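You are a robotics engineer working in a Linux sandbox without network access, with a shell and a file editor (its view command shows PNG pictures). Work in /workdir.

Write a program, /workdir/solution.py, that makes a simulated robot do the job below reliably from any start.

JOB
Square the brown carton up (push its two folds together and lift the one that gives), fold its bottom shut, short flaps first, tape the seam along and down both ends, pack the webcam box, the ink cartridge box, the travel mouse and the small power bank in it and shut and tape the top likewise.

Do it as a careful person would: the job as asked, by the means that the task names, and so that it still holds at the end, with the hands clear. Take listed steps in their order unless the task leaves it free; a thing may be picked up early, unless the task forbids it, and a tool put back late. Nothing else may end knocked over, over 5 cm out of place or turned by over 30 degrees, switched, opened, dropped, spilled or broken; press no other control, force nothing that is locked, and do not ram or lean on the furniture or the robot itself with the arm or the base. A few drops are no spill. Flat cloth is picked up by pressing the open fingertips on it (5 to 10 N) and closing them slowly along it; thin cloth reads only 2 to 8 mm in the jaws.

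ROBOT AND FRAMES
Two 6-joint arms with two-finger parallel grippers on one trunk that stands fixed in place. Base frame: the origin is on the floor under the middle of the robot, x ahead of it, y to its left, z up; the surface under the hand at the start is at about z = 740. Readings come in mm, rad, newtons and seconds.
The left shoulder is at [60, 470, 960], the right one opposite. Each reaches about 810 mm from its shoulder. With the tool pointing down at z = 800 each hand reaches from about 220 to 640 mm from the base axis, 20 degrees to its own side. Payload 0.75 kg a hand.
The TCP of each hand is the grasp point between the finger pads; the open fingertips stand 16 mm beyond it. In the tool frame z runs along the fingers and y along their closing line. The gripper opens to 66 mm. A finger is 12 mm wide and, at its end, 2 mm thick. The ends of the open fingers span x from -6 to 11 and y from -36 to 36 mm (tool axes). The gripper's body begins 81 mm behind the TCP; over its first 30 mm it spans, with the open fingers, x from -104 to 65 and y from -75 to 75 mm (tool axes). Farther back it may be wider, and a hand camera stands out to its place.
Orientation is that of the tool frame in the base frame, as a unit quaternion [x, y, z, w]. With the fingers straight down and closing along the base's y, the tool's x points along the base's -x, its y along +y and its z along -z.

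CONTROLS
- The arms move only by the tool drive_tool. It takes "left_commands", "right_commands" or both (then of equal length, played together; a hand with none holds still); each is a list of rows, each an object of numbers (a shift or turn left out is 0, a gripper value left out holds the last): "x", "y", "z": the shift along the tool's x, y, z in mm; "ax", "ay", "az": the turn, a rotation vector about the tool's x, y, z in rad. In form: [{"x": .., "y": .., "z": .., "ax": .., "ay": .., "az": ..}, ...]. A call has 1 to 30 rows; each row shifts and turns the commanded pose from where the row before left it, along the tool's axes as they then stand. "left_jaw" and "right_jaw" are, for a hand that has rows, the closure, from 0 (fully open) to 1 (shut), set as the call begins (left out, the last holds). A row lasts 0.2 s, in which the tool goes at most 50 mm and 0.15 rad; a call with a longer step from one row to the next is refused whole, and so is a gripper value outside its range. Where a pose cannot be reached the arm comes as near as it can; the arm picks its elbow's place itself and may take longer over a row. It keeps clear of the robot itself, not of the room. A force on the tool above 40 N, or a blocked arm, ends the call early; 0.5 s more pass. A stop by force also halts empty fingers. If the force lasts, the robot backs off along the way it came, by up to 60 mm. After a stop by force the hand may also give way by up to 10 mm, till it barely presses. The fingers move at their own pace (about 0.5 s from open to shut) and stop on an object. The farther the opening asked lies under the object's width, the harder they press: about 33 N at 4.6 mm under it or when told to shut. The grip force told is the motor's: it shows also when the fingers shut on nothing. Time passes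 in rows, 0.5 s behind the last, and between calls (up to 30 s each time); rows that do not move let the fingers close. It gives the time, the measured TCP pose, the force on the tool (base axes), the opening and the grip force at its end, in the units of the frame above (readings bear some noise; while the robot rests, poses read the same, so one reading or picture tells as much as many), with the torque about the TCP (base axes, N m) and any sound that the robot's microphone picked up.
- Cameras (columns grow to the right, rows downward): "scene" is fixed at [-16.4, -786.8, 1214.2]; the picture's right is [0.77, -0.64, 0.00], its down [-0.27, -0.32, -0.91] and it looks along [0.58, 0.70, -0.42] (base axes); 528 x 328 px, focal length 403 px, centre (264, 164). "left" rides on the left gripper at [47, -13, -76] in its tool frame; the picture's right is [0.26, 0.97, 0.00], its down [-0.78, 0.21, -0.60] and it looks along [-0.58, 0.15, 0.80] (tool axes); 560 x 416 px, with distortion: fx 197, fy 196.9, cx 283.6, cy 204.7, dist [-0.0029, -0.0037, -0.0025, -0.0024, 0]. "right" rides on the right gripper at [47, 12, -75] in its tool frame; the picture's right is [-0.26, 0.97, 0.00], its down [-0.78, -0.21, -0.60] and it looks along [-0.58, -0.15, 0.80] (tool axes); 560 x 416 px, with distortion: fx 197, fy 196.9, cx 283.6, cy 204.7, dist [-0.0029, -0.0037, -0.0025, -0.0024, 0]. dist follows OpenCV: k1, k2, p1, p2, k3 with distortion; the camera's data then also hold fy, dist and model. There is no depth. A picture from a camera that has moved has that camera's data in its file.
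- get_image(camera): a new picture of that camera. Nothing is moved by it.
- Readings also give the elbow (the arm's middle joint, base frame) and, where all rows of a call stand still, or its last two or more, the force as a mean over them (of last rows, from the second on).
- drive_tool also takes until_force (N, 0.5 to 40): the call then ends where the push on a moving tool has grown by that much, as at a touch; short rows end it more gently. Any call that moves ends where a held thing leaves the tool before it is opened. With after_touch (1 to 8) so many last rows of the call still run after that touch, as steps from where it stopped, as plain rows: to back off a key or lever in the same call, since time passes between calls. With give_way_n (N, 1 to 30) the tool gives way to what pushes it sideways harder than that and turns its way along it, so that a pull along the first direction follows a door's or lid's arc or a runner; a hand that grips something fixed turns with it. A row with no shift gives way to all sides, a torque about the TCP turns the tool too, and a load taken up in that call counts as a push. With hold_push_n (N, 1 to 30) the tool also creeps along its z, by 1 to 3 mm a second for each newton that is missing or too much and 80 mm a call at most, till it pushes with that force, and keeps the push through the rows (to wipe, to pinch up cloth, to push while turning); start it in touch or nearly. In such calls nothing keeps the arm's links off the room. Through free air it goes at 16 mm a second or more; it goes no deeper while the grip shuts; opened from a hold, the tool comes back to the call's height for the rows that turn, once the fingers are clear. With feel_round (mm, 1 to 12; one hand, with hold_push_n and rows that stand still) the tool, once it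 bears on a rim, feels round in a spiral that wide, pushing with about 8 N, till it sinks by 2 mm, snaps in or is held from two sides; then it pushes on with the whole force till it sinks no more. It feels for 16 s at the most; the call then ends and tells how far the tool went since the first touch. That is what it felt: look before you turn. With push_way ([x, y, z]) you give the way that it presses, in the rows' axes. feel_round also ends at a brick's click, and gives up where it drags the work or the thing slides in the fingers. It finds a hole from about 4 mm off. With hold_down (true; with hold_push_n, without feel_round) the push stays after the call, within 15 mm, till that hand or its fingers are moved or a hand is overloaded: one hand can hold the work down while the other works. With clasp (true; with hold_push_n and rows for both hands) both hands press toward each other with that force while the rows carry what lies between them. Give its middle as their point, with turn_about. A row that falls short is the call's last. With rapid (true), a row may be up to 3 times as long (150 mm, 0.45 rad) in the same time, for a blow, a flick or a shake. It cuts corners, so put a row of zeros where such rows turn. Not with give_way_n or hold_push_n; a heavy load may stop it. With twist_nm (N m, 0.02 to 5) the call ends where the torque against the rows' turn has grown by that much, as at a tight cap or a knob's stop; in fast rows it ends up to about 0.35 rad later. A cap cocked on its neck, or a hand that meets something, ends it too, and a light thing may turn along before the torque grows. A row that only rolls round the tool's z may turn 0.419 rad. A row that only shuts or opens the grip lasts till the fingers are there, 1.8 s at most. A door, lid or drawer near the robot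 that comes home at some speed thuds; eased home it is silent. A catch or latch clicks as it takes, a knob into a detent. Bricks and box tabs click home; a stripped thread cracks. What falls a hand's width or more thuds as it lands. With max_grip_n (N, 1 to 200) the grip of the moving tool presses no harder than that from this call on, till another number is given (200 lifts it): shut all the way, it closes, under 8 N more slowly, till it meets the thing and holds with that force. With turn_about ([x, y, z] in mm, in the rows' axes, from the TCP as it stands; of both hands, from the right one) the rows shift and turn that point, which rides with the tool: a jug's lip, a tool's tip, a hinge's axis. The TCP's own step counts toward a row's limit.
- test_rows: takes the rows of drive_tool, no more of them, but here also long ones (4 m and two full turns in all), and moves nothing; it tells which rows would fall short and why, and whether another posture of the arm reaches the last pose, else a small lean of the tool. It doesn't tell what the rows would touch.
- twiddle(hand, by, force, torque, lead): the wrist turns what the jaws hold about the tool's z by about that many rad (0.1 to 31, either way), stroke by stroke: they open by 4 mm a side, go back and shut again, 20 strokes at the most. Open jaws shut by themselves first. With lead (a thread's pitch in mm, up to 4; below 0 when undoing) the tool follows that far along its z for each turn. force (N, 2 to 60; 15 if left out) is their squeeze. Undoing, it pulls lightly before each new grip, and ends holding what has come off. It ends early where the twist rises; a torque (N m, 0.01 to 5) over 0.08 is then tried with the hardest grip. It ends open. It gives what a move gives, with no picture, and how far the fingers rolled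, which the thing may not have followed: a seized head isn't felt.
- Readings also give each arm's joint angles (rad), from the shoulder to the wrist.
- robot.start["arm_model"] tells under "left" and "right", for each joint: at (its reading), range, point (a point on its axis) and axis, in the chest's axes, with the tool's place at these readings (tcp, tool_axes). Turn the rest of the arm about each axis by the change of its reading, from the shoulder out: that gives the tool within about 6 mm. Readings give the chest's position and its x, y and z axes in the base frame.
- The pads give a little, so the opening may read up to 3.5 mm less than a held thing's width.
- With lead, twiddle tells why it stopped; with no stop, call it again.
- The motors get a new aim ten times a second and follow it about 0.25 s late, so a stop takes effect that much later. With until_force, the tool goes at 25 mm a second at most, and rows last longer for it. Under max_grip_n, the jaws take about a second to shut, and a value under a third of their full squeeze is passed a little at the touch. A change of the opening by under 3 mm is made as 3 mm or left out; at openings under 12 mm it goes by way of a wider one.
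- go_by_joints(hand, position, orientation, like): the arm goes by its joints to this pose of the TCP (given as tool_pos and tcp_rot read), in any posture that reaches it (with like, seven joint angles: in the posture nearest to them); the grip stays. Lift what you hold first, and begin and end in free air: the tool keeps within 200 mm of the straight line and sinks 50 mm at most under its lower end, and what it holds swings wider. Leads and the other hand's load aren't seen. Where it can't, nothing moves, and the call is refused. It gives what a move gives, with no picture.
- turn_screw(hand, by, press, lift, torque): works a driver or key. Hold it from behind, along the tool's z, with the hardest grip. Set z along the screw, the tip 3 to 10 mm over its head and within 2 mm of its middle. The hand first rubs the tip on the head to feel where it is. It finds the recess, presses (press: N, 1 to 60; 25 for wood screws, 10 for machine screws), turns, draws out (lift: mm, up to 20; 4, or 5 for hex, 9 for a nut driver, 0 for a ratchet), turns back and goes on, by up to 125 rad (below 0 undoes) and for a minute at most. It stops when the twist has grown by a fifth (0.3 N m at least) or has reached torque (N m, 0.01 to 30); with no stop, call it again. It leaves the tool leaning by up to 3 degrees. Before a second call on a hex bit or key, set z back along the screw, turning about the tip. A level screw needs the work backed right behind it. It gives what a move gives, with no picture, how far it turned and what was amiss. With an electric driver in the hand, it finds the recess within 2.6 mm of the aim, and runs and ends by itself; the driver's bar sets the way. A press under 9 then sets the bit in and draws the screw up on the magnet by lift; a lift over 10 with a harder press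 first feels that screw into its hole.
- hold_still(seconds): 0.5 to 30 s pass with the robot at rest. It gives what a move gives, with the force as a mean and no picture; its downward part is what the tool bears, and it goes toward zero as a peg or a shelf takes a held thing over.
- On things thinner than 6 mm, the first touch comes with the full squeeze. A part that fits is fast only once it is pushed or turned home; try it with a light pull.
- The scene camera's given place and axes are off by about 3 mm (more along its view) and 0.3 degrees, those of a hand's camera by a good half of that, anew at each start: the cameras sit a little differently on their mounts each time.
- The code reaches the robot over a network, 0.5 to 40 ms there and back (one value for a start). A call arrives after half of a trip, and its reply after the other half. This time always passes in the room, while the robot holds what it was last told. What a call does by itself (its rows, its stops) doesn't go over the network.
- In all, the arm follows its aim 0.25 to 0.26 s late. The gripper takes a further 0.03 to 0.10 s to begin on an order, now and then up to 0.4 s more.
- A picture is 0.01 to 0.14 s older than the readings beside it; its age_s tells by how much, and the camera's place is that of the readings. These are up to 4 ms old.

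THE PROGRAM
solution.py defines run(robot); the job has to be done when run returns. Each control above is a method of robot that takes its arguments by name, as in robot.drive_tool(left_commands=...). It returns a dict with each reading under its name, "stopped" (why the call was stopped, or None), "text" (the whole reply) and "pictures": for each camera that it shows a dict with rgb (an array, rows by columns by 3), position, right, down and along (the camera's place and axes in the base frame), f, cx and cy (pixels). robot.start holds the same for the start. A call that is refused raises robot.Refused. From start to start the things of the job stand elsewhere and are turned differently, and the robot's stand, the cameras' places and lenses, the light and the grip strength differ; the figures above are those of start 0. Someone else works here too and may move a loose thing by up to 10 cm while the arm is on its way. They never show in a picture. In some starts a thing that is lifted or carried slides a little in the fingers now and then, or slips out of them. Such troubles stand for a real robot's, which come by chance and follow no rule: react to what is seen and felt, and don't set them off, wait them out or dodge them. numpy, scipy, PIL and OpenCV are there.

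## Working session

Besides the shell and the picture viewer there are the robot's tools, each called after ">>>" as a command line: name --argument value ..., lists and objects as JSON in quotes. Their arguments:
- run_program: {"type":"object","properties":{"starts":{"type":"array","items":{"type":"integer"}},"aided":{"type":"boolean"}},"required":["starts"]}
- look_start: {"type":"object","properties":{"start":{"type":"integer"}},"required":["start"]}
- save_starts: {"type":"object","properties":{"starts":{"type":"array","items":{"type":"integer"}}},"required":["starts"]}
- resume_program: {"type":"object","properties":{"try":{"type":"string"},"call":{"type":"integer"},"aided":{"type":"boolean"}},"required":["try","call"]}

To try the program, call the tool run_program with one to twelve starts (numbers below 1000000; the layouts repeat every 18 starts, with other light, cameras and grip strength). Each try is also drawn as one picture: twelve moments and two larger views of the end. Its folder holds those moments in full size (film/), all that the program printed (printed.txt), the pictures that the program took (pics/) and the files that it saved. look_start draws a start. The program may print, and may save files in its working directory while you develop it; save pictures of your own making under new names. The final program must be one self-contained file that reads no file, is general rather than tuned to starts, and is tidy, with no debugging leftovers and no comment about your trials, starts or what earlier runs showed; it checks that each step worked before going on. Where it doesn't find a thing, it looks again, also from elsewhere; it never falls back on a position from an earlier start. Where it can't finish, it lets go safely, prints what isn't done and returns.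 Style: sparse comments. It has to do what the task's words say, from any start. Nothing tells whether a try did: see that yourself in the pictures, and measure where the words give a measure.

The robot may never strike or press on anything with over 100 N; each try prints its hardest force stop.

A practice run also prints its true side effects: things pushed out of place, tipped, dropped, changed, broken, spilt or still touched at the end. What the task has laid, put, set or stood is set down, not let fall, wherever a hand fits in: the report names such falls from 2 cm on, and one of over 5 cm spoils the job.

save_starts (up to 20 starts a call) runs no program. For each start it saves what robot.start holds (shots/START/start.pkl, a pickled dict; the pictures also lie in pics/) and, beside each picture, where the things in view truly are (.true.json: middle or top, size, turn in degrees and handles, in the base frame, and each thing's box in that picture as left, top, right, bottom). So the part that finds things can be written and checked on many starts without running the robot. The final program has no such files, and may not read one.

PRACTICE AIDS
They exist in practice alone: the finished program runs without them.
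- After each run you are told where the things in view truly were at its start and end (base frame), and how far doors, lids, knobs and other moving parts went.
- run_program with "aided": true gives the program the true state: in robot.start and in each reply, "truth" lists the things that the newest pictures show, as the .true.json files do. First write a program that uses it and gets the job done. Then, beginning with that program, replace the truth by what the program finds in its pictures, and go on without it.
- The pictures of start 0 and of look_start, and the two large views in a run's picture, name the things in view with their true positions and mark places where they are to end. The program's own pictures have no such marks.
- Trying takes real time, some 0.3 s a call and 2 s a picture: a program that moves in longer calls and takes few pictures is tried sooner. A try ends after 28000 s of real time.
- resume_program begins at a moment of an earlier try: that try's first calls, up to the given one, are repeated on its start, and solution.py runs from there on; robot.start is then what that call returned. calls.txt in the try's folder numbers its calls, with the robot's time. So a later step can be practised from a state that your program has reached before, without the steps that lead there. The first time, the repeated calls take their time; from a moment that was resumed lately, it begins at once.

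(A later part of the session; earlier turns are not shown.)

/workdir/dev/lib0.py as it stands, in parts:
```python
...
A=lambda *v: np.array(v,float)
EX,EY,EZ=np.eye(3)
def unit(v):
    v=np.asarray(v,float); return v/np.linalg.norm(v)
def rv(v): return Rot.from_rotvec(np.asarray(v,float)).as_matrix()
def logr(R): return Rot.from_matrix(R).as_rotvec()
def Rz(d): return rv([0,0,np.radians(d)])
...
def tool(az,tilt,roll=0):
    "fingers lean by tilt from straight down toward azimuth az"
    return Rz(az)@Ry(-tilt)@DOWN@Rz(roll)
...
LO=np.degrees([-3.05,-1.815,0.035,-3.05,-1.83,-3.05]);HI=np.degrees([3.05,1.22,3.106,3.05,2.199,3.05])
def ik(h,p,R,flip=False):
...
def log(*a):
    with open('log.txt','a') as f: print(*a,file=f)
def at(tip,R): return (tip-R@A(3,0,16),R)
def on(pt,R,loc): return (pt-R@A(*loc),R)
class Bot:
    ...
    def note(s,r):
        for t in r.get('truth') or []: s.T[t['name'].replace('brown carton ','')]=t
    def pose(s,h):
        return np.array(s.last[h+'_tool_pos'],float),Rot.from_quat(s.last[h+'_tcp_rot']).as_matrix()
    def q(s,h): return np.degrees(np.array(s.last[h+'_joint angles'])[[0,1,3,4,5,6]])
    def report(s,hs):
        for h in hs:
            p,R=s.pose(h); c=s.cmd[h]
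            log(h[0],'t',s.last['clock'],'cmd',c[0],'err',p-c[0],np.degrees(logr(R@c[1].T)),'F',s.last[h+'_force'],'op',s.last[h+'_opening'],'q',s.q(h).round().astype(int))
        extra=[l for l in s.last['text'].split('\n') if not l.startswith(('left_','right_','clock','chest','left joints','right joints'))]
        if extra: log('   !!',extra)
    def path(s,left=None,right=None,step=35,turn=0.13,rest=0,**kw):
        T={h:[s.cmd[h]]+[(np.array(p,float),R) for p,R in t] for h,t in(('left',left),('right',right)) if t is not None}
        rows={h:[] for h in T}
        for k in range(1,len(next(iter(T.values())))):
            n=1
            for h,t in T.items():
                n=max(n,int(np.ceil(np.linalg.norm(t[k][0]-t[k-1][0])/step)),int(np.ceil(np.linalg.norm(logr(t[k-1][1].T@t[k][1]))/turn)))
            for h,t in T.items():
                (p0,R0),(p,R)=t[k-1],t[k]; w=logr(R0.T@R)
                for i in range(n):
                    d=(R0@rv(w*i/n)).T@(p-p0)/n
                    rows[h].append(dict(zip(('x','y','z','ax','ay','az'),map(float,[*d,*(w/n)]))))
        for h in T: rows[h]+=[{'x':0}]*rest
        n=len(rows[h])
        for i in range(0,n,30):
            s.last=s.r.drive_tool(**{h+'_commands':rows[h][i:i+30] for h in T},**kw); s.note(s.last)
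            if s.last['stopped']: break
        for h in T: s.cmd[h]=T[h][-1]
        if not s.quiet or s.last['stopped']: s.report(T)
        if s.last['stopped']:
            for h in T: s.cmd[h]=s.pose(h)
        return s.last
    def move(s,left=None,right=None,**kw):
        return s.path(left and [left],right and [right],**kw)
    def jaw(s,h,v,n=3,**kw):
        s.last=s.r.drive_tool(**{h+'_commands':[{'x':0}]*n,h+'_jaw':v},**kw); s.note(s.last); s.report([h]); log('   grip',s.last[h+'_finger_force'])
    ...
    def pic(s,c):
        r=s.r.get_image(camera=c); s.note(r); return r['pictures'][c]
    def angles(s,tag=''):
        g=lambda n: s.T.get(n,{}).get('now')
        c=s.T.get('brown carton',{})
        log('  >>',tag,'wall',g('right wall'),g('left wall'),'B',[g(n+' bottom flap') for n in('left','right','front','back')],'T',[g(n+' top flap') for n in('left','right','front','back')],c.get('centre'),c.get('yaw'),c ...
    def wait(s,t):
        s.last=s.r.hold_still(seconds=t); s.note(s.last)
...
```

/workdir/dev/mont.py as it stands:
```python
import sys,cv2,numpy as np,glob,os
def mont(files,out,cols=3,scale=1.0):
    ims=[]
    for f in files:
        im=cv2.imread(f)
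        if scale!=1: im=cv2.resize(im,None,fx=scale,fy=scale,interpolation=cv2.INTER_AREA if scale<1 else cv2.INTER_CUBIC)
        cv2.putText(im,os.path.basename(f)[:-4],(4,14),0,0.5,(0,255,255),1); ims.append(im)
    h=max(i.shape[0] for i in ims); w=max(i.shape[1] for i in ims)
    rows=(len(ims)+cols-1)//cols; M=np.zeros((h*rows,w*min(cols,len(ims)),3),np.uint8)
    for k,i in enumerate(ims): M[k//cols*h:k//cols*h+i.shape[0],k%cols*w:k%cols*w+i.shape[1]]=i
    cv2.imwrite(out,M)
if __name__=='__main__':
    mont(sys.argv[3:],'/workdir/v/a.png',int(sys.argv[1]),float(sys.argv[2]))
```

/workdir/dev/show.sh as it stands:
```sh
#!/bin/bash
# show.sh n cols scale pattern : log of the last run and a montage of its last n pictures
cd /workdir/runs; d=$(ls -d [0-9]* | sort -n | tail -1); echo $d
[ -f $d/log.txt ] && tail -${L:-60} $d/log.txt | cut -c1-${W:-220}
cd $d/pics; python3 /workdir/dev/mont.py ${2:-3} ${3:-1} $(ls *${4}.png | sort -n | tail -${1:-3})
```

```bash
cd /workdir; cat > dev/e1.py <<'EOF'
def run(robot):
    b=Bot(robot)
    b.move(right=(A(400,-350,950),tool(0,0)))
    P=A(380,60,740)
    b.jaw('left',1)
    for t in (20,38,45,52,60):
        R=tool(-60,t,0)
        b.move(left=at(P+50*EZ,R));log(ik('left',*b.cmd['left']));log(b.last['text'][-600:] if t==52 else '')
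    b.move(left=(A(380,200,950),tool(-40,0)))
    P=A(430,-330,751)
    b.move(right=at(P+80*EZ,tool(90,20)),right_jaw=1)
    b.quiet=True
    for t in (20,30,38,45,52,60):
        R=tool(90,t)
        b.move(right=at(P+50*EZ,R));b.move(right=at(P+14*EZ,R),step=12,rest=1)
        p0,R0=b.pose('right');f0=b.last['right_force']
        b.move(right=at(P-8*EZ,R),step=8,rest=1)
        p,Rm=b.pose('right')
        n=Rm.T@(-EZ)
        log(t,'n',n*100,'h %.1f'%(p[2]-751),'model %.1f'%max(n@A(x,y,16) for x in(-3,9) for y in (-2,2)),'F',b.last['right_force'],f0,'q',b.q('right'))
        if t==60: b.pic('scene')
        b.move(right=at(P+50*EZ,R))
EOF
cat dev/lib0.py dev/e1.py > solution.py
```

```text
(no output)
```

>>> resume_program --try "010_start17" --call 12

```text
start 17: the program ran to its end; ended at 63 s after 34 calls; force stops 0; side effects: none; picture: runs/013_start17/film.png
truly, at the start (base frame, mm): brown carton middle [430.0, -156.0, 742.0], turned -78.0 degrees; webcam box middle [330.0, 61.0, 765.0], turned -174.0 degrees; brown carton inside top [386.0, -165.0, 818.0], turned -78.0 degrees; ink cartridge box middle [507.0, 255.0, 764.0], turned 125.0 degrees; travel mouse middle [452.0, 78.0, 756.0], turned -115.0 degrees; small power bank middle [588.0, 127.0, 751.0], turned 7.0 degrees; brown carton left wall middle [422.0, -122.0, 748.0], turned to 2.0 degrees (shut 90.0, open 0.0); brown carton left bottom flap middle [339.0, -139.0, 748.0], turned to 0.0 degrees (shut 90.0, open 0.0); brown carton back bottom flap middle [374.0, -321.0, 751.0], turned to 0.0 degrees (shut 90.0, open 0.0); brown carton front bottom flap middle [343.0, -175.0, 742.0], turned to 0.0 degrees (shut 90.0, open 0.0); brown carton back wall middle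 [461.0, -303.0, 751.0], turned to 178.0 degrees (shut 90.0, open 0.0); brown carton left top flap middle [505.0, -104.0, 748.0], turned to 0.0 degrees (shut 90.0, open 0.0); brown carton right bottom flap middle [385.0, -355.0, 744.0], turned to -0.0 degrees (shut 90.0, open 0.0); brown carton right wall middle [468.0, -337.0, 744.0], turned to 2.0 degrees (shut 90.0, open 0.0); brown carton front top flap middle [517.0, -138.0, 742.0], turned to 0.0 degrees (shut 90.0, open 0.0); brown carton back top flap middle [548.0, -284.0, 751.0], turned to 0.0 degrees (shut 90.0, open 0.0)
truly, at the end (base frame, mm): brown carton middle [435.0, -154.0, 742.0], turned -79.0 degrees; webcam box middle [300.0, 255.0, 765.0], turned 158.0 degrees; brown carton inside top [392.0, -163.0, 818.0], turned -79.0 degrees; ink cartridge box middle [507.0, 255.0, 764.0], turned 125.0 degrees; travel mouse middle [409.0, 256.0, 757.0], turned -150.0 degrees; small power bank middle [588.0, 127.0, 751.0], turned 7.0 degrees; brown carton right bottom flap middle [386.0, -352.0, 744.0], turned to 0.1 degrees (shut 90.0, open 0.0); brown carton back bottom flap middle [376.0, -318.0, 751.0], turned to 0.0 degrees (shut 90.0, open 0.0); brown carton back wall middle [463.0, -302.0, 751.0], turned to 178.0 degrees (shut 90.0, open 0.0); brown carton right wall middle [470.0, -336.0, 744.0], turned to 2.0 degrees (shut 90.0, open 0.0); brown carton right top flap middle [553.0, -320.0, 744.0], turned to 0.0 degrees (shut 90.0, open 0.0); brown carton back top flap middle [551.0, -285.0, 751.0], turned to 0.0 degrees (shut 90.0, open 0.0); brown carton front bottom flap middle [348.0, -171.0, 742.0], turned to 0.0 degrees (shut 90.0, open 0.0); brown carton left wall middle [429.0, -120.0,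 748.0], turned to 2.0 degrees (shut 90.0, open 0.0); brown carton left bottom flap middle [345.0, -136.0, 748.0], turned to 0.0 degrees (shut 90.0, open 0.0); brown carton left top flap middle [512.0, -104.0, 748.0], turned to 0.0 degrees (shut 90.0, open 0.0)
truly, parts that move: brown carton left wall turns from 90 (shut) to 0 (open) degrees: 2 at the start, 2 to 2 on the way, 2 at the end; brown carton left bottom flap turns from 90 (shut) to 0 (open) degrees: 0 at the start, 0 to 0 on the way, 0 at the end; brown carton back bottom flap turns from 90 (shut) to 0 (open) degrees: 0 at the start, 0 to 0 on the way, 0 at the end; brown carton front bottom flap turns from 90 (shut) to 0 (open) degrees: 0 at the start, 0 to 0 on the way, 0 at the end; brown carton back wall turns from 90 (shut) to 0 (open) degrees: 178 at the start, 178 to 178 on the way, 178 at the end; brown carton left top flap turns from 90 (shut) to 0 (open) degrees: 0 at the start, 0 to 0 on the way, 0 at the end; brown carton right bottom flap turns from 90 (shut) to 0 (open) degrees: -0 at the start, -0 to 0.1 on the way, 0.1 at the end; brown carton right wall turns from 90 (shut) to 0 (open) degrees: 2 at the start, 2 to 2 on the way, 2 at the end
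```

```bash
cd /workdir; L=80 W=400 dev/show.sh 1 1 2 2>/dev/null
```

```text
013_start17
r t 24.7 cmd [ 400. -350.  950.] err [2.1 2.5 6.5] [ 0.3 -0.8 -0.5] F [0.9, 0.7, 3.6] op 65.9 q [ 20   3 106   0  70  20]
l t 26.3 cmd [405.3 256.9 838.7] err [1.2 0.  1.7] [ 0.  -0.2 -0. ] F [3.4, -2.8, -4.4] op 0.0 q [ 31  22 104   1  55 -29]
   grip 16.8
l t 28.0 cmd [378.7  62.3 806.1] err [3.4 4.5 9.5] [ 0.4 -1.3 -0.3] F [-6.1, 9.4, 1.6] op 0.0 q [ 51  32  96   4  33 -13]
[ 50.8  33.1  95.    5.9  32.3 -13.7]

l t 29.4 cmd [376.3  66.5 804.5] err [ 3.9 -0.4  0.9] [ 0.6 -1.  -0.3] F [6.5, -6.9, -7.4] op 0.0 q [ 49  30 110  64   6 -74]
[ 49.4  29.3 110.8  70.4   6.9 -78.7]

l t 30.2 cmd [375.4  68.  803.4] err [ 4.6 -1.6  2.4] [ 5.8  2.1 -0.4] F [5.5, -7.1, -6.7] op 0.0 q [ 49  29 111  79   6 -88]
   !! ["left hand out of reach, approached as far as the arm can: row 1 (row 1: the arm can't take that pose from this posture; short by 2.0 mm and 0.105 rad)"]
[  48.8   29.7  115.5  140.4   12.4 -149. ]

l t 31.1 cmd [374.6  69.3 802.2] err [ 5.3 -2.7  4.1] [11.2  5.2 -0.1] F [6.6, -7.0, -5.8] op 0.0 q [  49   29  111   91    6 -100]
   !! ["left hand out of reach, approached as far as the arm can: row 1 (row 1: the arm can't take that pose from this posture; short by 2.0 mm and 0.105 rad)"]
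[  48.2   31.1  119.3  156.4   23.6 -165.4]
d out of reach, approached as far as the arm can: row 1 (row 1: the arm can't take that pose from this posture; short by 2.0 mm and 0.105 rad)
right_tool_pos: [401.4, -347.9, 954.8]
right_tcp_rot: [0.004, 1.0, 0.003, 0.005]
right_force: [0.0, 0.7, 2.5]
right_moment: [-0.13, 0.04, -0.08]
right_opening: 65.9
right_finger_force: 0.1
right_joint angles: [0.342, 0.061, 0.0, 1.855, 0.003, 1.215, 0.347]
right_elbow: [132.9, -444.1, 1256.1]
left joints allow a turn about the tool's z of: [1.396, -4.887]
chest position: [-0.0, -0.0, 960.0]
chest axes: [[1.0, 0.0, 0.0], [0.0, 1.0, 0.0], [0.0, 0.0, 1.0]]
l t 31.9 cmd [373.8  70.7 800.6] err [ 6.4 -3.7  5.9] [17.3  8.4 -0.4] F [5.6, -7.7, -5.1] op 0.0 q [  49   29  112  105    7 -115]
   !! ["left hand out of reach, approached as far as the arm can: row 1 (row 1: the arm can't take that pose from this posture; short by 1.0 mm and 0.052 rad)"]
[  47.7   34.   122.4  162.1   37.2 -171.8]

l t 32.6 cmd [380. 200. 950.] err [  -1.  -130.7 -143.9] [-30.4 -26.4 -19.8] F [3.2, -5.3, -6.2] op 0.0 q [  49   29  112   96    7 -105]
   !! ["left hand out of reach, approached as far as the arm can: row 1 (row 1: the arm can't take that pose from this posture; short by 20.0 mm and 0.105 rad)"]
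r t 35.8 cmd [ 430.  -332.7  847.1] err [-2.4  2.1  1.1] [ 0.1  0.1 -0.1] F [-8.1, -0.3, 0.8] op 0.0 q [ 11  17 113  27  49 -96]
20 n [35.5  1.1 93.5] h 19.2 model 18.2 F [-5.1, -2.9, 17.7] [2.4, 1.2, 3.4] q [  10.7   28.7  113.5   34.    38.3 -106.6]
30 n [51.5  1.1 85.7] h 20.6 model 18.4 F [-13.9, -4.4, 23.9] [1.1, 0.3, 5.2] q [   5.4   30.2  115.2   49.3   42.4 -124.3]
38 n [63.2  1.3 77.5] h 20.8 model 18.1 F [-14.5, -5.3, 27.9] [-1.7, -0.6, 3.7] q [   1.6   32.5  115.6   58.4   47.9 -135.6]
45 n [72.8  1.  68.5] h 21.0 model 17.5 F [-15.0, -4.2, 28.4] [-3.7, 0.1, 4.0] q [  -1.5   35.5  115.    64.3   53.9 -143.2]
52 n [80.7  2.9 58.9] h 20.8 model 16.8 F [-4.6, 0.7, 20.1] [-5.9, 1.1, 4.8] q [  -3.9   39.1  113.2   69.6   59.3 -149.4]
60 n [88.4  3.  46.7] h 19.8 model 15.5 F [-4.1, -0.7, 21.7] [-6.0, 0.7, 5.1] q [  -6.4   43.7  111.1   73.1   67.  -154.5]
```

```bash
cd /workdir; python3 - <<'EOF'
s=open('dev/lib0.py').read()
old=s[s.index("    def path(s,"):s.index("    def move(s,")]
new='''    def qn(s,h,p,R,q0):
        c=[q for q in (ik(h,p,R),ik(h,p,R,True)) if q is not None]
        if not c: return q0
        c=[q0+(q-q0+180)%360-180 for q in c]
        return min(c,key=lambda q:np.abs(q-q0).sum())
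    def path(s,left=None,right=None,step=35,turn=0.13,rest=0,**kw):
        T={h:[s.cmd[h]]+[(np.array(p,float),R) for p,R in t] for h,t in(('left',left),('right',right)) if t is not None}
        P={h:[t[0]] for h,t in T.items()}; q={h:s.qn(h,*T[h][0],s.q(h)) for h in T}
        mid=lambda a,b,f:(a[0]+f*(b[0]-a[0]),a[1]@rv(f*logr(a[1].T@b[1])))
        for k in range(1,len(next(iter(T.values())))):
            n=1
            for h,t in T.items():
                n=max(n,int(np.ceil(np.linalg.norm(t[k][0]-t[k-1][0])/step)),int(np.ceil(np.linalg.norm(logr(t[k-1][1].T@t[k][1]))/turn)))
            f=0
            while f<1-1e-6:
                d=min(1/n,1-f)
                for _ in range(6):
                    N={h:mid(T[h][k-1],T[h][k],f+d) for h in T}; qq={h:s.qn(h,*N[h],q[h]) for h in T}
                    if max(np.abs(qq[h]-q[h]).max() for h in T)<11: break
                    d/=2
                f+=d;q=qq
                for h in T:
                    P[h].append(N[h])
                    if (q[h]<LO).any() or (q[h]>HI).any(): log('   LIMIT',h,q[h])
        rows={h:[dict(zip(('x','y','z','ax','ay','az'),map(float,[*(a[1].T@(b[0]-a[0])),*logr(a[1].T@b[1])]))) for a,b in zip(t,t[1:])]+[{'x':0}]*rest for h,t in P.items()}
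        n=len(rows[h])
        for i in range(0,n,30):
            s.last=s.r.drive_tool(**{h+'_commands':rows[h][i:i+30] for h in T},**kw); s.note(s.last)
            bad=s.last['stopped'] or 'out of reach' in s.last['text']
            if bad: break
        for h in T: s.cmd[h]=T[h][-1]
        if not s.quiet or bad: s.report(T)
        if bad:
            for h in T: s.cmd[h]=s.pose(h)
        return s.last
'''
open('dev/lib0.py','w').write(s.replace(old,new))
EOF
cat > dev/e1.py <<'EOF'
def run(robot):
    b=Bot(robot);b.quiet=True
    b.pic('scene')
    for tl,rl,tr in ((35,90,35),(35,90,28),(25,0,35),(25,0,28),(35,90,20),(15,0,32)):
        c=b.T['brown carton']; C=A(*c['centre'][:2],740); yaw=c['yaw']; e=Rz(yaw)@EX
        L=C-110*e; H=C+110*e+3*EZ
        RL=tool(yaw,tl,rl); RR=tool(yaw+180,tr)
        RT=(9,0,16);LT=(3,0,16) if rl else RT
        b.move(left=on(L-25*e+60*EZ,RL,LT),right=on(H+180*e+60*EZ,RR,RT),left_jaw=1,right_jaw=1)
        b.move(left=on(L-20*e-6*EZ,RL,LT),right=on(H+175*e-6*EZ,RR,RT),step=15)
        log('VARIANT',tl,rl,tr)
        for ov,up in ((5,-5),(18,-3),(24,15),(30,30),(36,30),(42,30),(48,30),(54,30)):
            b.move(left=on(L+(2 if ov>5 else -4)*e-6*EZ,RL,LT),right=on(H+(158-ov)*e+up*EZ,RR,RT),step=8,rest=2)
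            w=b.T['right wall']['now']
            if ov>20: log(ov,up,w,b.T['brown carton']['centre'],b.T['brown carton']['tilt'],'FL',b.last['left_force'],'FR',b.last['right_force'])
            if w>3 or b.last['stopped']: break
        b.move(left=on(L-15*e-3*EZ,RL,LT),right=on(H+175*e,RR,RT),step=12)
        b.move(left=on(L-25*e+60*EZ,RL,LT),right=on(H+180*e+60*EZ,RR,RT));b.wait(1);b.angles()
EOF
cat dev/lib0.py dev/e1.py > solution.py
```

```text
(no output)
```

>>> resume_program --try "010_start17" --call 12 --aided true

```text
start 17: the program ran to its end; ended at 115 s after 61 calls; force stops 0; side effects: none; picture: runs/014_start17/film.png
truly, at the start (base frame, mm): brown carton middle [430.0, -156.0, 742.0], turned -78.0 degrees; webcam box middle [330.0, 61.0, 765.0], turned -174.0 degrees; brown carton inside top [386.0, -165.0, 818.0], turned -78.0 degrees; ink cartridge box middle [507.0, 255.0, 764.0], turned 125.0 degrees; travel mouse middle [452.0, 78.0, 756.0], turned -115.0 degrees; small power bank middle [588.0, 127.0, 751.0], turned 7.0 degrees; brown carton left wall middle [422.0, -122.0, 748.0], turned to 2.0 degrees (shut 90.0, open 0.0); brown carton left bottom flap middle [339.0, -139.0, 748.0], turned to 0.0 degrees (shut 90.0, open 0.0); brown carton back bottom flap middle [374.0, -321.0, 751.0], turned to 0.0 degrees (shut 90.0, open 0.0); brown carton front bottom flap middle [343.0, -175.0, 742.0], turned to 0.0 degrees (shut 90.0, open 0.0); brown carton back wall middle [461.0, -303.0, 751.0], turned to 178.0 degrees (shut 90.0, open 0.0); brown carton left top flap middle [505.0, -104.0, 748.0], turned to 0.0 degrees (shut 90.0, open 0.0); brown carton right bottom flap middle [385.0, -355.0,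 744.0], turned to -0.0 degrees (shut 90.0, open 0.0); brown carton right wall middle [468.0, -337.0, 744.0], turned to 2.0 degrees (shut 90.0, open 0.0); brown carton front top flap middle [517.0, -138.0, 742.0], turned to 0.0 degrees (shut 90.0, open 0.0); brown carton back top flap middle [548.0, -284.0, 751.0], turned to 0.0 degrees (shut 90.0, open 0.0)
truly, at the end (base frame, mm): brown carton middle [435.0, -127.0, 742.0], turned -88.0 degrees; webcam box middle [300.0, 255.0, 765.0], turned 158.0 degrees; brown carton inside top [390.0, -128.0, 818.0], turned -88.0 degrees; ink cartridge box middle [507.0, 255.0, 764.0], turned 125.0 degrees; travel mouse middle [409.0, 256.0, 757.0], turned -150.0 degrees; small power bank middle [588.0, 127.0, 751.0], turned 7.0 degrees; brown carton left wall middle [434.0, -92.0, 748.0], turned to 2.0 degrees (shut 90.0, open 0.0); brown carton right wall middle [440.0, -312.0, 744.0], turned to 2.0 degrees (shut 90.0, open 0.0); brown carton left bottom flap middle [349.0, -94.0, 748.0], turned to 0.0 degrees (shut 90.0, open 0.0); brown carton left top flap middle [518.0, -89.0, 748.0], turned to 0.0 degrees (shut 90.0, open 0.0); brown carton right top flap middle [525.0, -309.0, 744.0], turned to -0.0 degrees (shut 90.0, open 0.0); brown carton right bottom flap middle [355.0, -315.0, 744.0], turned to -0.0 degrees (shut 90.0, open 0.0); brown carton back wall middle [439.0, -277.0, 751.0], turned to 178.0 degrees (shut 90.0, open 0.0); brown carton front bottom flap middle [346.0, -130.0, 742.0], turned to 0.1 degrees (shut 90.0, open 0.0); brown carton front top flap middle [523.0, -124.0, 742.0], turned to 0.1 degrees (shut 90.0, open 0.0); brown carton back top flap middle [528.0, -274.0, 751.0], turned to 0.1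 degrees (shut 90.0, open 0.0)
truly, parts that move: brown carton left wall turns from 90 (shut) to 0 (open) degrees: 2 at the start, 2 to 9.7 on the way, 2 at the end; brown carton left bottom flap turns from 90 (shut) to 0 (open) degrees: 0 at the start, 0 to 0 on the way, 0 at the end; brown carton back bottom flap turns from 90 (shut) to 0 (open) degrees: 0 at the start, 0 to 0.1 on the way, 0.1 at the end; brown carton front bottom flap turns from 90 (shut) to 0 (open) degrees: 0 at the start, 0 to 0.1 on the way, 0.1 at the end; brown carton back wall turns from 90 (shut) to 0 (open) degrees: 178 at the start, 170.3 to 178 on the way, 178 at the end; brown carton left top flap turns from 90 (shut) to 0 (open) degrees: 0 at the start, 0 to 0 on the way, 0 at the end; brown carton right bottom flap turns from 90 (shut) to 0 (open) degrees: -0 at the start, -0.1 to -0 on the way, -0 at the end; brown carton right wall turns from 90 (shut) to 0 (open) degrees: 2 at the start, 2 to 9.7 on the way, 2 at the end
```

```bash
cd /workdir; L=80 W=150 dev/show.sh 1 2>/dev/null
```

```text
014_start17
VARIANT 35 90 35
24 15 2.0 [429.0, -155.0, 743.0] 1 FL [-9.3, 13.1, 7.3] FR [8.5, -11.1, -7.1]
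30 30 9.7 [429.0, -155.0, 742.0] 0 FL [-8.6, 13.4, 6.8] FR [10.7, -12.7, -5.2]
  >>  wall 2.0 2.0 B [0.0, -0.0, 0.0, 0.0] T [0.0, -0.0, 0.0, 0.0] [428.0, -151.0, 742.0] -79.0 0
VARIANT 35 90 28
24 15 2.0 [427.0, -148.0, 746.0] 2 FL [-7.6, 13.3, 7.3] FR [9.5, -10.5, -6.7]
30 30 2.0 [427.0, -147.0, 750.0] 4 FL [-6.9, 13.2, 7.2] FR [9.6, -11.2, -5.9]
36 30 2.0 [427.0, -147.0, 750.0] 4 FL [-7.4, 13.2, 8.6] FR [10.2, -14.0, -4.2]
42 30 2.0 [428.0, -147.0, 750.0] 4 FL [-6.9, 13.1, 8.4] FR [11.1, -16.1, -4.3]
48 30 2.0 [428.0, -146.0, 750.0] 4 FL [-6.8, 13.4, 8.0] FR [11.0, -18.3, -3.9]
54 30 2.0 [429.0, -146.0, 750.0] 4 FL [-6.2, 13.1, 8.4] FR [11.1, -20.0, -3.4]
  >>  wall 2.0 2.0 B [0.0, -0.1, 0.0, 0.0] T [0.0, -0.1, -0.0, 0.0] [426.0, -142.0, 742.0] -81.0 0
VARIANT 25 0 35
24 15 4.5 [429.0, -145.0, 742.0] 0 FL [-10.9, 17.7, 7.1] FR [9.7, -13.3, -6.2]
  >>  wall 2.0 2.0 B [0.0, -0.0, 0.0, 0.0] T [0.0, -0.0, 0.0, 0.0] [427.0, -143.0, 742.0] -83.0 0
VARIANT 25 0 28
24 15 4.9 [432.0, -144.0, 742.0] 0 FL [-12.9, 18.8, 8.5] FR [9.0, -12.7, -6.7]
  >>  wall 2.0 2.0 B [0.0, -0.0, 0.0, 0.0] T [0.0, 0.0, 0.1, 0.0] [430.0, -142.0, 742.0] -85.0 0
VARIANT 35 90 20
24 15 2.0 [430.0, -136.0, 746.0] 2 FL [-8.8, 13.9, 6.5] FR [7.4, -8.3, -7.0]
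30 30 2.0 [431.0, -135.0, 750.0] 4 FL [-7.3, 13.4, 6.6] FR [6.2, -11.1, -5.5]
36 30 2.0 [431.0, -134.0, 750.0] 4 FL [-7.1, 13.1, 8.4] FR [7.5, -13.2, -4.0]
42 30 2.0 [432.0, -134.0, 750.0] 4 FL [-7.0, 13.2, 7.1] FR [9.9, -15.3, -4.3]
48 30 2.0 [433.0, -133.0, 750.0] 4 FL [-6.9, 14.7, 8.7] FR [7.9, -18.6, -2.4]
54 30 2.0 [434.0, -132.0, 750.0] 4 FL [-6.5, 14.7, 8.7] FR [6.4, -20.0, -2.6]
  >>  wall 2.0 2.0 B [0.0, -0.1, 0.0, 0.1] T [0.0, -0.0, 0.1, 0.0] [431.0, -130.0, 742.0] -86.0 0
VARIANT 15 0 32
24 15 2.0 [436.0, -130.0, 744.0] 1 FL [-11.6, 19.9, 7.0] FR [7.7, -11.9, -6.8]
30 30 6.7 [437.0, -128.0, 744.0] 1 FL [-10.4, 18.1, 7.4] FR [7.8, -13.3, -6.1]
  >>  wall 2.0 2.0 B [0.0, -0.0, 0.1, 0.1] T [0.0, -0.0, 0.1, 0.1] [435.0, -127.0, 742.0] -88.0 0
```

```bash
cd /workdir
cat > dev/e1.py <<'EOF'
def square(b,amax=132):
    c=b.T['brown carton']; C=A(*c['centre'][:2],740); yaw=c['yaw']; e=Rz(yaw)@EX
    L=C-110*e; H=C+110*e+3*EZ
    RL=tool(yaw,23); RR=tool(yaw+180,33)
    RT=(9,0,16);LC=(-4,0,16)
    b.move(left=on(L-25*e+60*EZ,RL,RT),right=on(H+180*e+60*EZ,RR,RT),left_jaw=1,right_jaw=1)
    b.move(left=on(L-20*e-6*EZ,RL,RT),right=on(H+175*e-6*EZ,RR,RT),step=15)
    for ov,up in ((5,-5),(18,-3),(24,15),(30,30),(36,30),(42,30)):
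        b.move(left=on(L+(2 if ov>5 else -4)*e-6*EZ,RL,RT),right=on(H+(158-ov)*e+up*EZ,RR,RT),step=8,rest=2)
        if b.T['right wall']['now']>3: break
    def F(a,push,down=0):
        u=e*np.cos(np.radians(a))+EZ*np.sin(np.radians(a)); p=H+150*u
        return p+push*unit(L-p)-down*u
    b.quiet=False
    for a,pu,tl in ((20,24,25),(35,22,30),(50,20,35),(65,18,42),(78,16,45),(88,14,45)):
        b.move(left=on(L-4*e-6*EZ,tool(yaw,tl),RT),right=on(F(a,pu),RR,LC),step=8,rest=1);b.angles(a)
    b.pic('scene')
    b.move(right=on(F(90,8,10),RR,LC),step=8,rest=1);b.angles('press')
    b.move(left=on(L-130*e+60*EZ,tool(yaw,30),RT));b.angles('left off')
    for a in (100,112,122,amax):
        b.move(right=on(F(a,6,8),RR,LC),step=8,rest=1);b.angles(a)
    b.wait(1);b.angles('wait');b.pic('scene')
    for a in (115,100):
        b.move(right=on(F(a,0,0),RR,LC),step=8,rest=1);b.angles(a)
    b.move(right=on(F(90,-40,-20),RR,LC),step=10);b.angles('off')
    b.wait(3);b.angles('wait');b.pic('scene')
def run(robot):
    b=Bot(robot);b.quiet=True
    b.pic('scene')
    square(b)
EOF
cat dev/lib0.py dev/e1.py > solution.py
```

```text
(no output)
```

>>> resume_program --try "010_start17" --call 12 --aided true

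```text
start 17: the program ran to its end; ended at 64 s after 26 calls; force stops 0; side effects: none; picture: runs/015_start17/film.png
truly, at the start (base frame, mm): brown carton middle [430.0, -156.0, 742.0], turned -78.0 degrees; webcam box middle [330.0, 61.0, 765.0], turned -174.0 degrees; brown carton inside top [386.0, -165.0, 818.0], turned -78.0 degrees; ink cartridge box middle [507.0, 255.0, 764.0], turned 125.0 degrees; travel mouse middle [452.0, 78.0, 756.0], turned -115.0 degrees; small power bank middle [588.0, 127.0, 751.0], turned 7.0 degrees; brown carton left wall middle [422.0, -122.0, 748.0], turned to 2.0 degrees (shut 90.0, open 0.0); brown carton left bottom flap middle [339.0, -139.0, 748.0], turned to 0.0 degrees (shut 90.0, open 0.0); brown carton back bottom flap middle [374.0, -321.0, 751.0], turned to 0.0 degrees (shut 90.0, open 0.0); brown carton front bottom flap middle [343.0, -175.0, 742.0], turned to 0.0 degrees (shut 90.0, open 0.0); brown carton back wall middle [461.0, -303.0, 751.0], turned to 178.0 degrees (shut 90.0, open 0.0); brown carton left top flap middle [505.0, -104.0, 748.0], turned to 0.0 degrees (shut 90.0, open 0.0); brown carton right bottom flap middle [385.0, -355.0, 744.0], turned to -0.0 degrees (shut 90.0, open 0.0); brown carton right wall middle [468.0, -337.0, 744.0], turned to 2.0 degrees (shut 90.0, open 0.0); brown carton front top flap middle [517.0, -138.0, 742.0], turned to 0.0 degrees (shut 90.0, open 0.0); brown carton back top flap middle [548.0, -284.0, 751.0], turned to 0.0 degrees (shut 90.0, open 0.0)
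truly, at the end (base frame, mm): brown carton middle [401.0, 1.0, 742.0], turned -82.0 degrees; webcam box middle [300.0, 255.0, 765.0], turned 158.0 degrees; ink cartridge box middle [507.0, 255.0, 764.0], turned 125.0 degrees; travel mouse middle [409.0, 256.0, 757.0], turned -150.0 degrees; small power bank middle [588.0, 127.0, 751.0], turned 7.0 degrees; brown carton left wall middle [392.0, 59.0, 799.0], turned to 45.6 degrees (shut 90.0, open 0.0); brown carton left bottom flap middle [308.0, 47.0, 799.0], turned to 0.0 degrees (shut 90.0, open 0.0); brown carton left top flap middle [476.0, 72.0, 799.0], turned to 0.0 degrees (shut 90.0, open 0.0); brown carton front bottom flap middle [313.0, -12.0, 742.0], turned to 0.3 degrees (shut 90.0, open 0.0); brown carton front top flap middle [489.0, 14.0, 742.0], turned to 0.1 degrees (shut 90.0, open 0.0); brown carton back wall middle [416.0, -103.0, 853.0], turned to 134.4 degrees (shut 90.0, open 0.0); brown carton right wall middle [425.0, -161.0, 796.0], turned to 45.6 degrees (shut 90.0, open 0.0); brown carton back bottom flap middle [328.0, -116.0, 853.0], turned to 0.0 degrees (shut 90.0, open 0.0); brown carton back top flap middle [504.0, -90.0, 853.0], turned to 0.0 degrees (shut 90.0, open 0.0); brown carton right top flap middle [509.0, -149.0, 796.0], turned to -0.0 degrees (shut 90.0, open 0.0); brown carton right bottom flap middle [341.0, -173.0, 796.0], turned to -0.0 degrees (shut 90.0, open 0.0)
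truly, parts that move: brown carton left wall turns from 90 (shut) to 0 (open) degrees: 2 at the start, 2 to 103.6 on the way, 45.6 at the end; brown carton left bottom flap turns from 90 (shut) to 0 (open) degrees: 0 at the start, 0 to 0 on the way, 0 at the end; brown carton back bottom flap turns from 90 (shut) to 0 (open) degrees: 0 at the start, 0 to 0 on the way, 0 at the end; brown carton front bottom flap turns from 90 (shut) to 0 (open) degrees: 0 at the start, 0 to 0.3 on the way, 0.3 at the end; brown carton back wall turns from 90 (shut) to 0 (open) degrees: 178 at the start, 76.4 to 178 on the way, 134.4 at the end; brown carton left top flap turns from 90 (shut) to 0 (open) degrees: 0 at the start, 0 to 0 on the way, 0 at the end; brown carton right bottom flap turns from 90 (shut) to 0 (open) degrees: -0 at the start, -0 to -0 on the way, -0 at the end; brown carton right wall turns from 90 (shut) to 0 (open) degrees: 2 at the start, 2 to 103.6 on the way, 45.6 at the end
```

```bash
cd /workdir; L=80 W=150 dev/show.sh 3 3 1 2>/dev/null
```

```text
015_start17
l t 35.9 cmd [406.6 -45.9 752.3] err [14.6  5.5  8.2] [ 0.6 -1.   0.5] F [6.6, -5.5, 3.3] op 0.0 q [ 52  56  62  15  41 -35]
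r t 35.9 cmd [ 479.8 -390.1  802. ] err [  8.7 -31.2  -6.2] [-0.5 -0.7 -3.5] F [10.9, -13.2, -4.6] op 0.0 q [  -7   36   96   36   62 -127]
  >> 20 wall 14.2 14.2 B [0.0, -0.0, 0.0, 0.0] T [0.0, -0.0, 0.0, 0.0] [435.0, -159.0, 742.0] -80.0 0
l t 37.7 cmd [406.3 -44.3 752.4] err [15.3  6.5  7.9] [ 0.3 -1.   0.7] F [5.1, -3.5, 5.0] op 0.0 q [ 51  53  68  23  33 -43]
r t 37.7 cmd [ 476.5 -374.8  834.7] err [ 11.2 -31.1  -2.5] [-0.4 -1.1 -3.5] F [11.1, -12.6, -0.8] op 0.0 q [  -6   31   97   36   65 -123]
  >> 35 wall 29.4 29.4 B [0.0, -0.0, 0.0, 0.0] T [0.0, -0.0, 0.0, 0.0] [435.0, -158.0, 743.0] -80.0 1
l t 39.4 cmd [405.9 -42.7 752.3] err [16.   6.4  8.5] [ 0.3 -1.1  1. ] F [5.9, -3.4, 3.3] op 0.0 q [ 50  52  74  34  26 -54]
r t 39.4 cmd [ 471.5 -351.4  862.2] err [ 14.2 -30.5   2.2] [-0.3 -1.6 -3.5] F [9.6, -12.0, 4.4] op 0.0 q [  -2   27   97   36   66 -119]
  >> 50 wall 45.0 45.0 B [0.0, -0.0, 0.0, 0.0] T [0.0, -0.0, 0.0, 0.0] [435.0, -158.0, 743.0] -80.0 1
l t 41.2 cmd [405.5 -40.6 751.9] err [17.   6.3  8.9] [ 0.2 -1.3  1.1] F [3.0, 0.4, 4.9] op 0.0 q [ 49  51  80  59  20 -80]
r t 41.2 cmd [ 465.2 -321.6  882.3] err [ 15.4 -27.4   8.1] [ 0.1 -2.  -3.3] F [2.8, -10.7, 10.2] op 0.0 q [   2   23   97   36   67 -114]
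  >> 65 wall 61.4 61.4 B [0.0, -0.0, 0.0, 0.0] T [0.0, -0.0, 0.0, 0.0] [435.0, -158.0, 744.0] -80.0 1
l t 42.7 cmd [405.3 -39.6 751.7] err [17.7  6.1  9.4] [-0.1 -1.3  1.1] F [3.5, 1.0, 2.6] op 0.0 q [ 48  51  82  74  20 -95]
r t 42.7 cmd [ 459.  -292.5  892.8] err [ 15.1 -13.2  15.7] [ 1.3 -2.6 -2.6] F [1.8, -6.5, 13.3] op 0.0 q [   7   21   97   38   65 -111]
  >> 78 wall 79.9 79.9 B [0.0, -0.0, 0.0, 0.0] T [0.0, -0.0, 0.0, 0.0] [435.0, -157.0, 745.0] -80.0 2
l t 44.3 cmd [405.3 -39.6 751.7] err [17.6  6.1  9.4] [-0.1 -1.2  1.2] F [3.4, 0.4, 2.8] op 0.0 q [ 48  51  82  74  20 -95]
r t 44.3 cmd [ 454.1 -269.2  896.3] err [13.5 -5.2 16.4] [ 1.6 -2.5 -1.9] F [-1.1, -3.0, 11.8] op 0.0 q [  11   21   97   39   64 -108]
  >> 88 wall 92.5 92.5 B [0.0, -0.0, 0.3, 0.0] T [0.0, -0.0, 0.0, 0.0] [435.0, -158.0, 745.0] -81.0 2
r t 45.3 cmd [ 454.  -269.   889.7] err [14.  -4.8 22.6] [ 1.7 -2.7 -2. ] F [1.1, -5.2, 20.4] op 0.0 q [  11   21   97   39   64 -108]
  >> press wall 92.8 92.8 B [0.0, -0.0, 0.3, 0.0] T [0.0, -0.0, 0.0, 0.0] [435.0, -158.0, 745.0] -81.0 2
l t 46.6 cmd [380.1  79.  818.4] err [ 4.  -2.5  1.5] [ 0.2 -0.9 -0.1] F [6.7, -6.1, -5.4] op 0.0 q [ 45  29 103  36  27 -63]
  >> left off wall 93.3 93.3 B [0.0, -0.0, 0.3, 0.0] T [0.0, -0.0, 0.1, 0.0] [435.0, -158.0, 742.0] -81.0 0
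r t 48.0 cmd [ 449.3 -246.6  890.4] err [10.4  3.7 18.2] [ 2.  -2.5 -1. ] F [2.9, -0.2, 11.9] op 0.0 q [  16   21   97   39   62 -106]
  >> 100 wall 103.6 103.6 B [0.0, -0.0, 0.3, 0.0] T [0.0, -0.0, 0.1, 0.0] [433.0, -158.0, 742.0] -81.0 0
r t 49.5 cmd [ 443.4 -218.9  882. ] err [ 3.7 -2.5  4.2] [ 0.3 -0.8 -0.1] F [-0.5, -1.1, 2.9] op 0.0 q [  19   24   98   39   59 -104]
  >> 112 wall 68.7 68.7 B [0.0, -0.0, 0.3, 0.0] T [0.0, -0.0, 0.1, 0.0] [409.0, -49.0, 742.0] -80.0 0
r t 51.1 cmd [ 438.8 -197.5  870.6] err [ 2.7 -3.7  3.2] [ 0.3 -0.6 -0. ] F [-2.4, -3.5, 2.7] op 0.0 q [  22   25   98   40   57 -103]
  >> 122 wall 63.3 63.3 B [0.0, -0.0, 0.3, 0.0] T [0.0, -0.0, 0.1, 0.0] [402.0, -17.0, 742.0] -80.0 0
r t 52.6 cmd [ 434.7 -178.2  855.6] err [ 14.4 -18.8   7.3] [ 0.1 -1.4 -2. ] F [-6.6, -12.4, 10.5] op 0.0 q [  22   27   97   40   54 -102]
  >> 132 wall 56.6 56.6 B [0.0, -0.0, 0.3, 0.0] T [0.0, -0.0, 0.1, 0.0] [404.0, 1.0, 742.0] -79.0 0
  >> wait wall 56.4 56.4 B [0.0, -0.0, 0.3, 0.0] T [0.0, -0.0, 0.1, 0.0] [404.0, 1.0, 742.0] -79.0 0
r t 56.4 cmd [ 442.2 -213.4  890.2] err [-1.4  2.4 -7. ] [-0.   0.6  0.2] F [6.2, 3.1, -4.3] op 0.0 q [  21   24   97   39   60 -102]
  >> 115 wall 45.8 45.8 B [0.0, -0.0, 0.3, 0.0] T [0.0, -0.0, 0.1, 0.0] [401.0, 1.0, 742.0] -82.0 0
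r t 58.1 cmd [ 450.  -249.9  902. ] err [ 0.5  1.3 -5. ] [ 0.2  0.5 -0.3] F [9.1, 3.3, -3.7] op 0.0 q [  15   23   98   38   64 -105]
  >> 100 wall 45.6 45.6 B [0.0, -0.0, 0.3, 0.0] T [0.0, -0.0, 0.1, 0.0] [401.0, 1.0, 742.0] -82.0 0
r t 60.4 cmd [ 462.2 -307.5  947.1] err [ -3.6   1.4 -10.4] [ 0.3  1.5 -0.1] F [0.5, 1.2, -6.1] op 0.0 q [   8   19   95   35   74 -106]
  >> off wall 45.6 45.6 B [0.0, -0.0, 0.3, 0.0] T [0.0, -0.0, 0.1, 0.0] [401.0, 1.0, 742.0] -82.0 0
  >> wait wall 45.6 45.6 B [0.0, -0.0, 0.3, 0.0] T [0.0, -0.0, 0.1, 0.0] [401.0, 1.0, 742.0] -82.0 0
```

```bash
cd /workdir; tail -28 runs/015_start17/calls.txt | tr '\n' ';'
```

```text
11 22.0 s drive_tool;12 23.2 s drive_tool;13 23.2 s get_image;14 28.4 s drive_tool;15 29.9 s drive_tool;16 31.5 s drive_tool;17 32.8 s drive_tool;18 34.4 s drive_tool;19 35.9 s drive_tool;20 37.7 s drive_tool;21 39.4 s drive_tool;22 41.2 s drive_tool;23 42.7 s drive_tool;24 44.3 s drive_tool;25 44.3 s get_image;26 45.3 s drive_tool;27 46.6 s drive_tool;28 48.0 s drive_tool;29 49.5 s drive_tool;30 51.1 s drive_tool;31 52.6 s drive_tool;32 54.2 s hold_still;33 54.2 s get_image;34 56.4 s drive_tool;35 58.1 s drive_tool;36 60.4 s drive_tool;37 63.9 s hold_still;38 64.0 s get_image;
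```

```bash
cd /workdir; cat > dev/e1.py <<'EOF'
def run(robot):
    b=Bot(robot);b.quiet=True
    C=A(430,-156,740); yaw=-78; e=Rz(yaw)@EX
    L=C-110*e; H=C+110*e+3*EZ;RR=tool(yaw+180,33);RT=(9,0,16);LC=(-4,0,16)
    U=lambda a:e*np.cos(np.radians(a))+EZ*np.sin(np.radians(a))
    def F(a,push,down=0):
        p=H+150*U(a)
        return p+push*unit(L-p)-down*U(a)
    b.cmd={'right':on(F(90,8,10),RR,LC),'left':on(L-130*e+60*EZ,tool(yaw,30),RT)}
    b.pic('scene')
    c=b.T['brown carton']; C2=A(*c['centre'][:2],740); e2=Rz(c['yaw'])@EX
    RL=tool(yaw-5,22)
    top=lambda a,dz: on(C2-60*e2+150*(e2*np.cos(np.radians(a))+EZ*np.sin(np.radians(a)))+(6.4+dz)*EZ,RL,RT)
    b.path(left=[on(L-100*e+200*EZ,RL,RT),top(93,30)]);b.move(left=top(93,-12),step=10,rest=1);b.angles('press')
    b.move(right=on(F(90,-50,-30),RR,LC),step=15);b.angles('right off')
    b.move(right=(A(420,-400,950),tool(20,0)))
    b.quiet=False
    for a in (105,120,135,150,160):
        b.move(left=top(a,-8),step=10,rest=1);b.angles(a)
    b.wait(2);b.angles('wait');b.pic('scene')
    for a in (145,130,115,100,90):
        b.move(left=top(a,2),step=10,rest=1);b.angles(a)
    b.move(left=top(90,50));b.angles('off')
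    b.wait(3);b.angles('wait');b.wait(20);b.angles('wait');b.pic('scene')
EOF
cat dev/lib0.py dev/e1.py > solution.py
```

```text
(no output)
```

>>> resume_program --try "015_start17" --call 27 --aided true

```text
start 17: the program ran to its end; ended at 98 s after 21 calls; force stops 0; side effects: none; picture: runs/016_start17/film.png
truly, at the start (base frame, mm): brown carton middle [430.0, -156.0, 742.0], turned -78.0 degrees; webcam box middle [330.0, 61.0, 765.0], turned -174.0 degrees; brown carton inside top [386.0, -165.0, 818.0], turned -78.0 degrees; ink cartridge box middle [507.0, 255.0, 764.0], turned 125.0 degrees; travel mouse middle [452.0, 78.0, 756.0], turned -115.0 degrees; small power bank middle [588.0, 127.0, 751.0], turned 7.0 degrees; brown carton left wall middle [422.0, -122.0, 748.0], turned to 2.0 degrees (shut 90.0, open 0.0); brown carton left bottom flap middle [339.0, -139.0, 748.0], turned to 0.0 degrees (shut 90.0, open 0.0); brown carton back bottom flap middle [374.0, -321.0, 751.0], turned to 0.0 degrees (shut 90.0, open 0.0); brown carton front bottom flap middle [343.0, -175.0, 742.0], turned to 0.0 degrees (shut 90.0, open 0.0); brown carton back wall middle [461.0, -303.0, 751.0], turned to 178.0 degrees (shut 90.0, open 0.0); brown carton left top flap middle [505.0, -104.0, 748.0], turned to 0.0 degrees (shut 90.0, open 0.0); brown carton right bottom flap middle [385.0, -355.0, 744.0], turned to -0.0 degrees (shut 90.0, open 0.0); brown carton right wall middle [468.0, -337.0, 744.0], turned to 2.0 degrees (shut 90.0, open 0.0); brown carton front top flap middle [517.0, -138.0, 742.0], turned to 0.0 degrees (shut 90.0, open 0.0); brown carton back top flap middle [548.0, -284.0, 751.0], turned to 0.0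 degrees (shut 90.0, open 0.0)
truly, at the end (base frame, mm): brown carton middle [424.0, -140.0, 742.0], turned -83.0 degrees; webcam box middle [300.0, 255.0, 765.0], turned 158.0 degrees; brown carton inside top [380.0, -146.0, 818.0], turned -83.0 degrees; ink cartridge box middle [507.0, 255.0, 764.0], turned 125.0 degrees; travel mouse middle [409.0, 256.0, 757.0], turned -150.0 degrees; small power bank middle [588.0, 127.0, 751.0], turned 7.0 degrees; brown carton left wall middle [417.0, -85.0, 796.0], turned to 42.8 degrees (shut 90.0, open 0.0); brown carton left top flap middle [501.0, -73.0, 796.0], turned to 0.0 degrees (shut 90.0, open 0.0); brown carton left bottom flap middle [332.0, -96.0, 796.0], turned to 0.0 degrees (shut 90.0, open 0.0); brown carton back wall middle [438.0, -249.0, 848.0], turned to 137.2 degrees (shut 90.0, open 0.0); brown carton right wall middle [446.0, -305.0, 793.0], turned to 42.8 degrees (shut 90.0, open 0.0); brown carton right bottom flap middle [361.0, -316.0, 793.0], turned to -0.0 degrees (shut 90.0, open 0.0); brown carton back bottom flap middle [350.0, -261.0, 848.0], turned to 0.0 degrees (shut 90.0, open 0.0); brown carton front top flap middle [512.0, -129.0, 742.0], turned to 0.1 degrees (shut 90.0, open 0.0); brown carton back top flap middle [526.0, -238.0, 848.0], turned to 0.0 degrees (shut 90.0, open 0.0); brown carton front bottom flap middle [336.0, -152.0, 742.0], turned to 0.3 degrees (shut 90.0, open 0.0)
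truly, parts that move: brown carton left wall turns from 90 (shut) to 0 (open) degrees: 2 at the start, 2 to 93.6 on the way, 42.8 at the end; brown carton left bottom flap turns from 90 (shut) to 0 (open) degrees: 0 at the start, 0 to 0 on the way, 0 at the end; brown carton back bottom flap turns from 90 (shut) to 0 (open) degrees: 0 at the start, 0 to 0 on the way, 0 at the end; brown carton front bottom flap turns from 90 (shut) to 0 (open) degrees: 0 at the start, 0 to 0.3 on the way, 0.3 at the end; brown carton back wall turns from 90 (shut) to 0 (open) degrees: 178 at the start, 86.4 to 178 on the way, 137.2 at the end; brown carton left top flap turns from 90 (shut) to 0 (open) degrees: 0 at the start, 0 to 0 on the way, 0 at the end; brown carton right bottom flap turns from 90 (shut) to 0 (open) degrees: -0 at the start, -0 to -0 on the way, -0 at the end; brown carton right wall turns from 90 (shut) to 0 (open) degrees: 2 at the start, 2 to 93.6 on the way, 42.8 at the end
```

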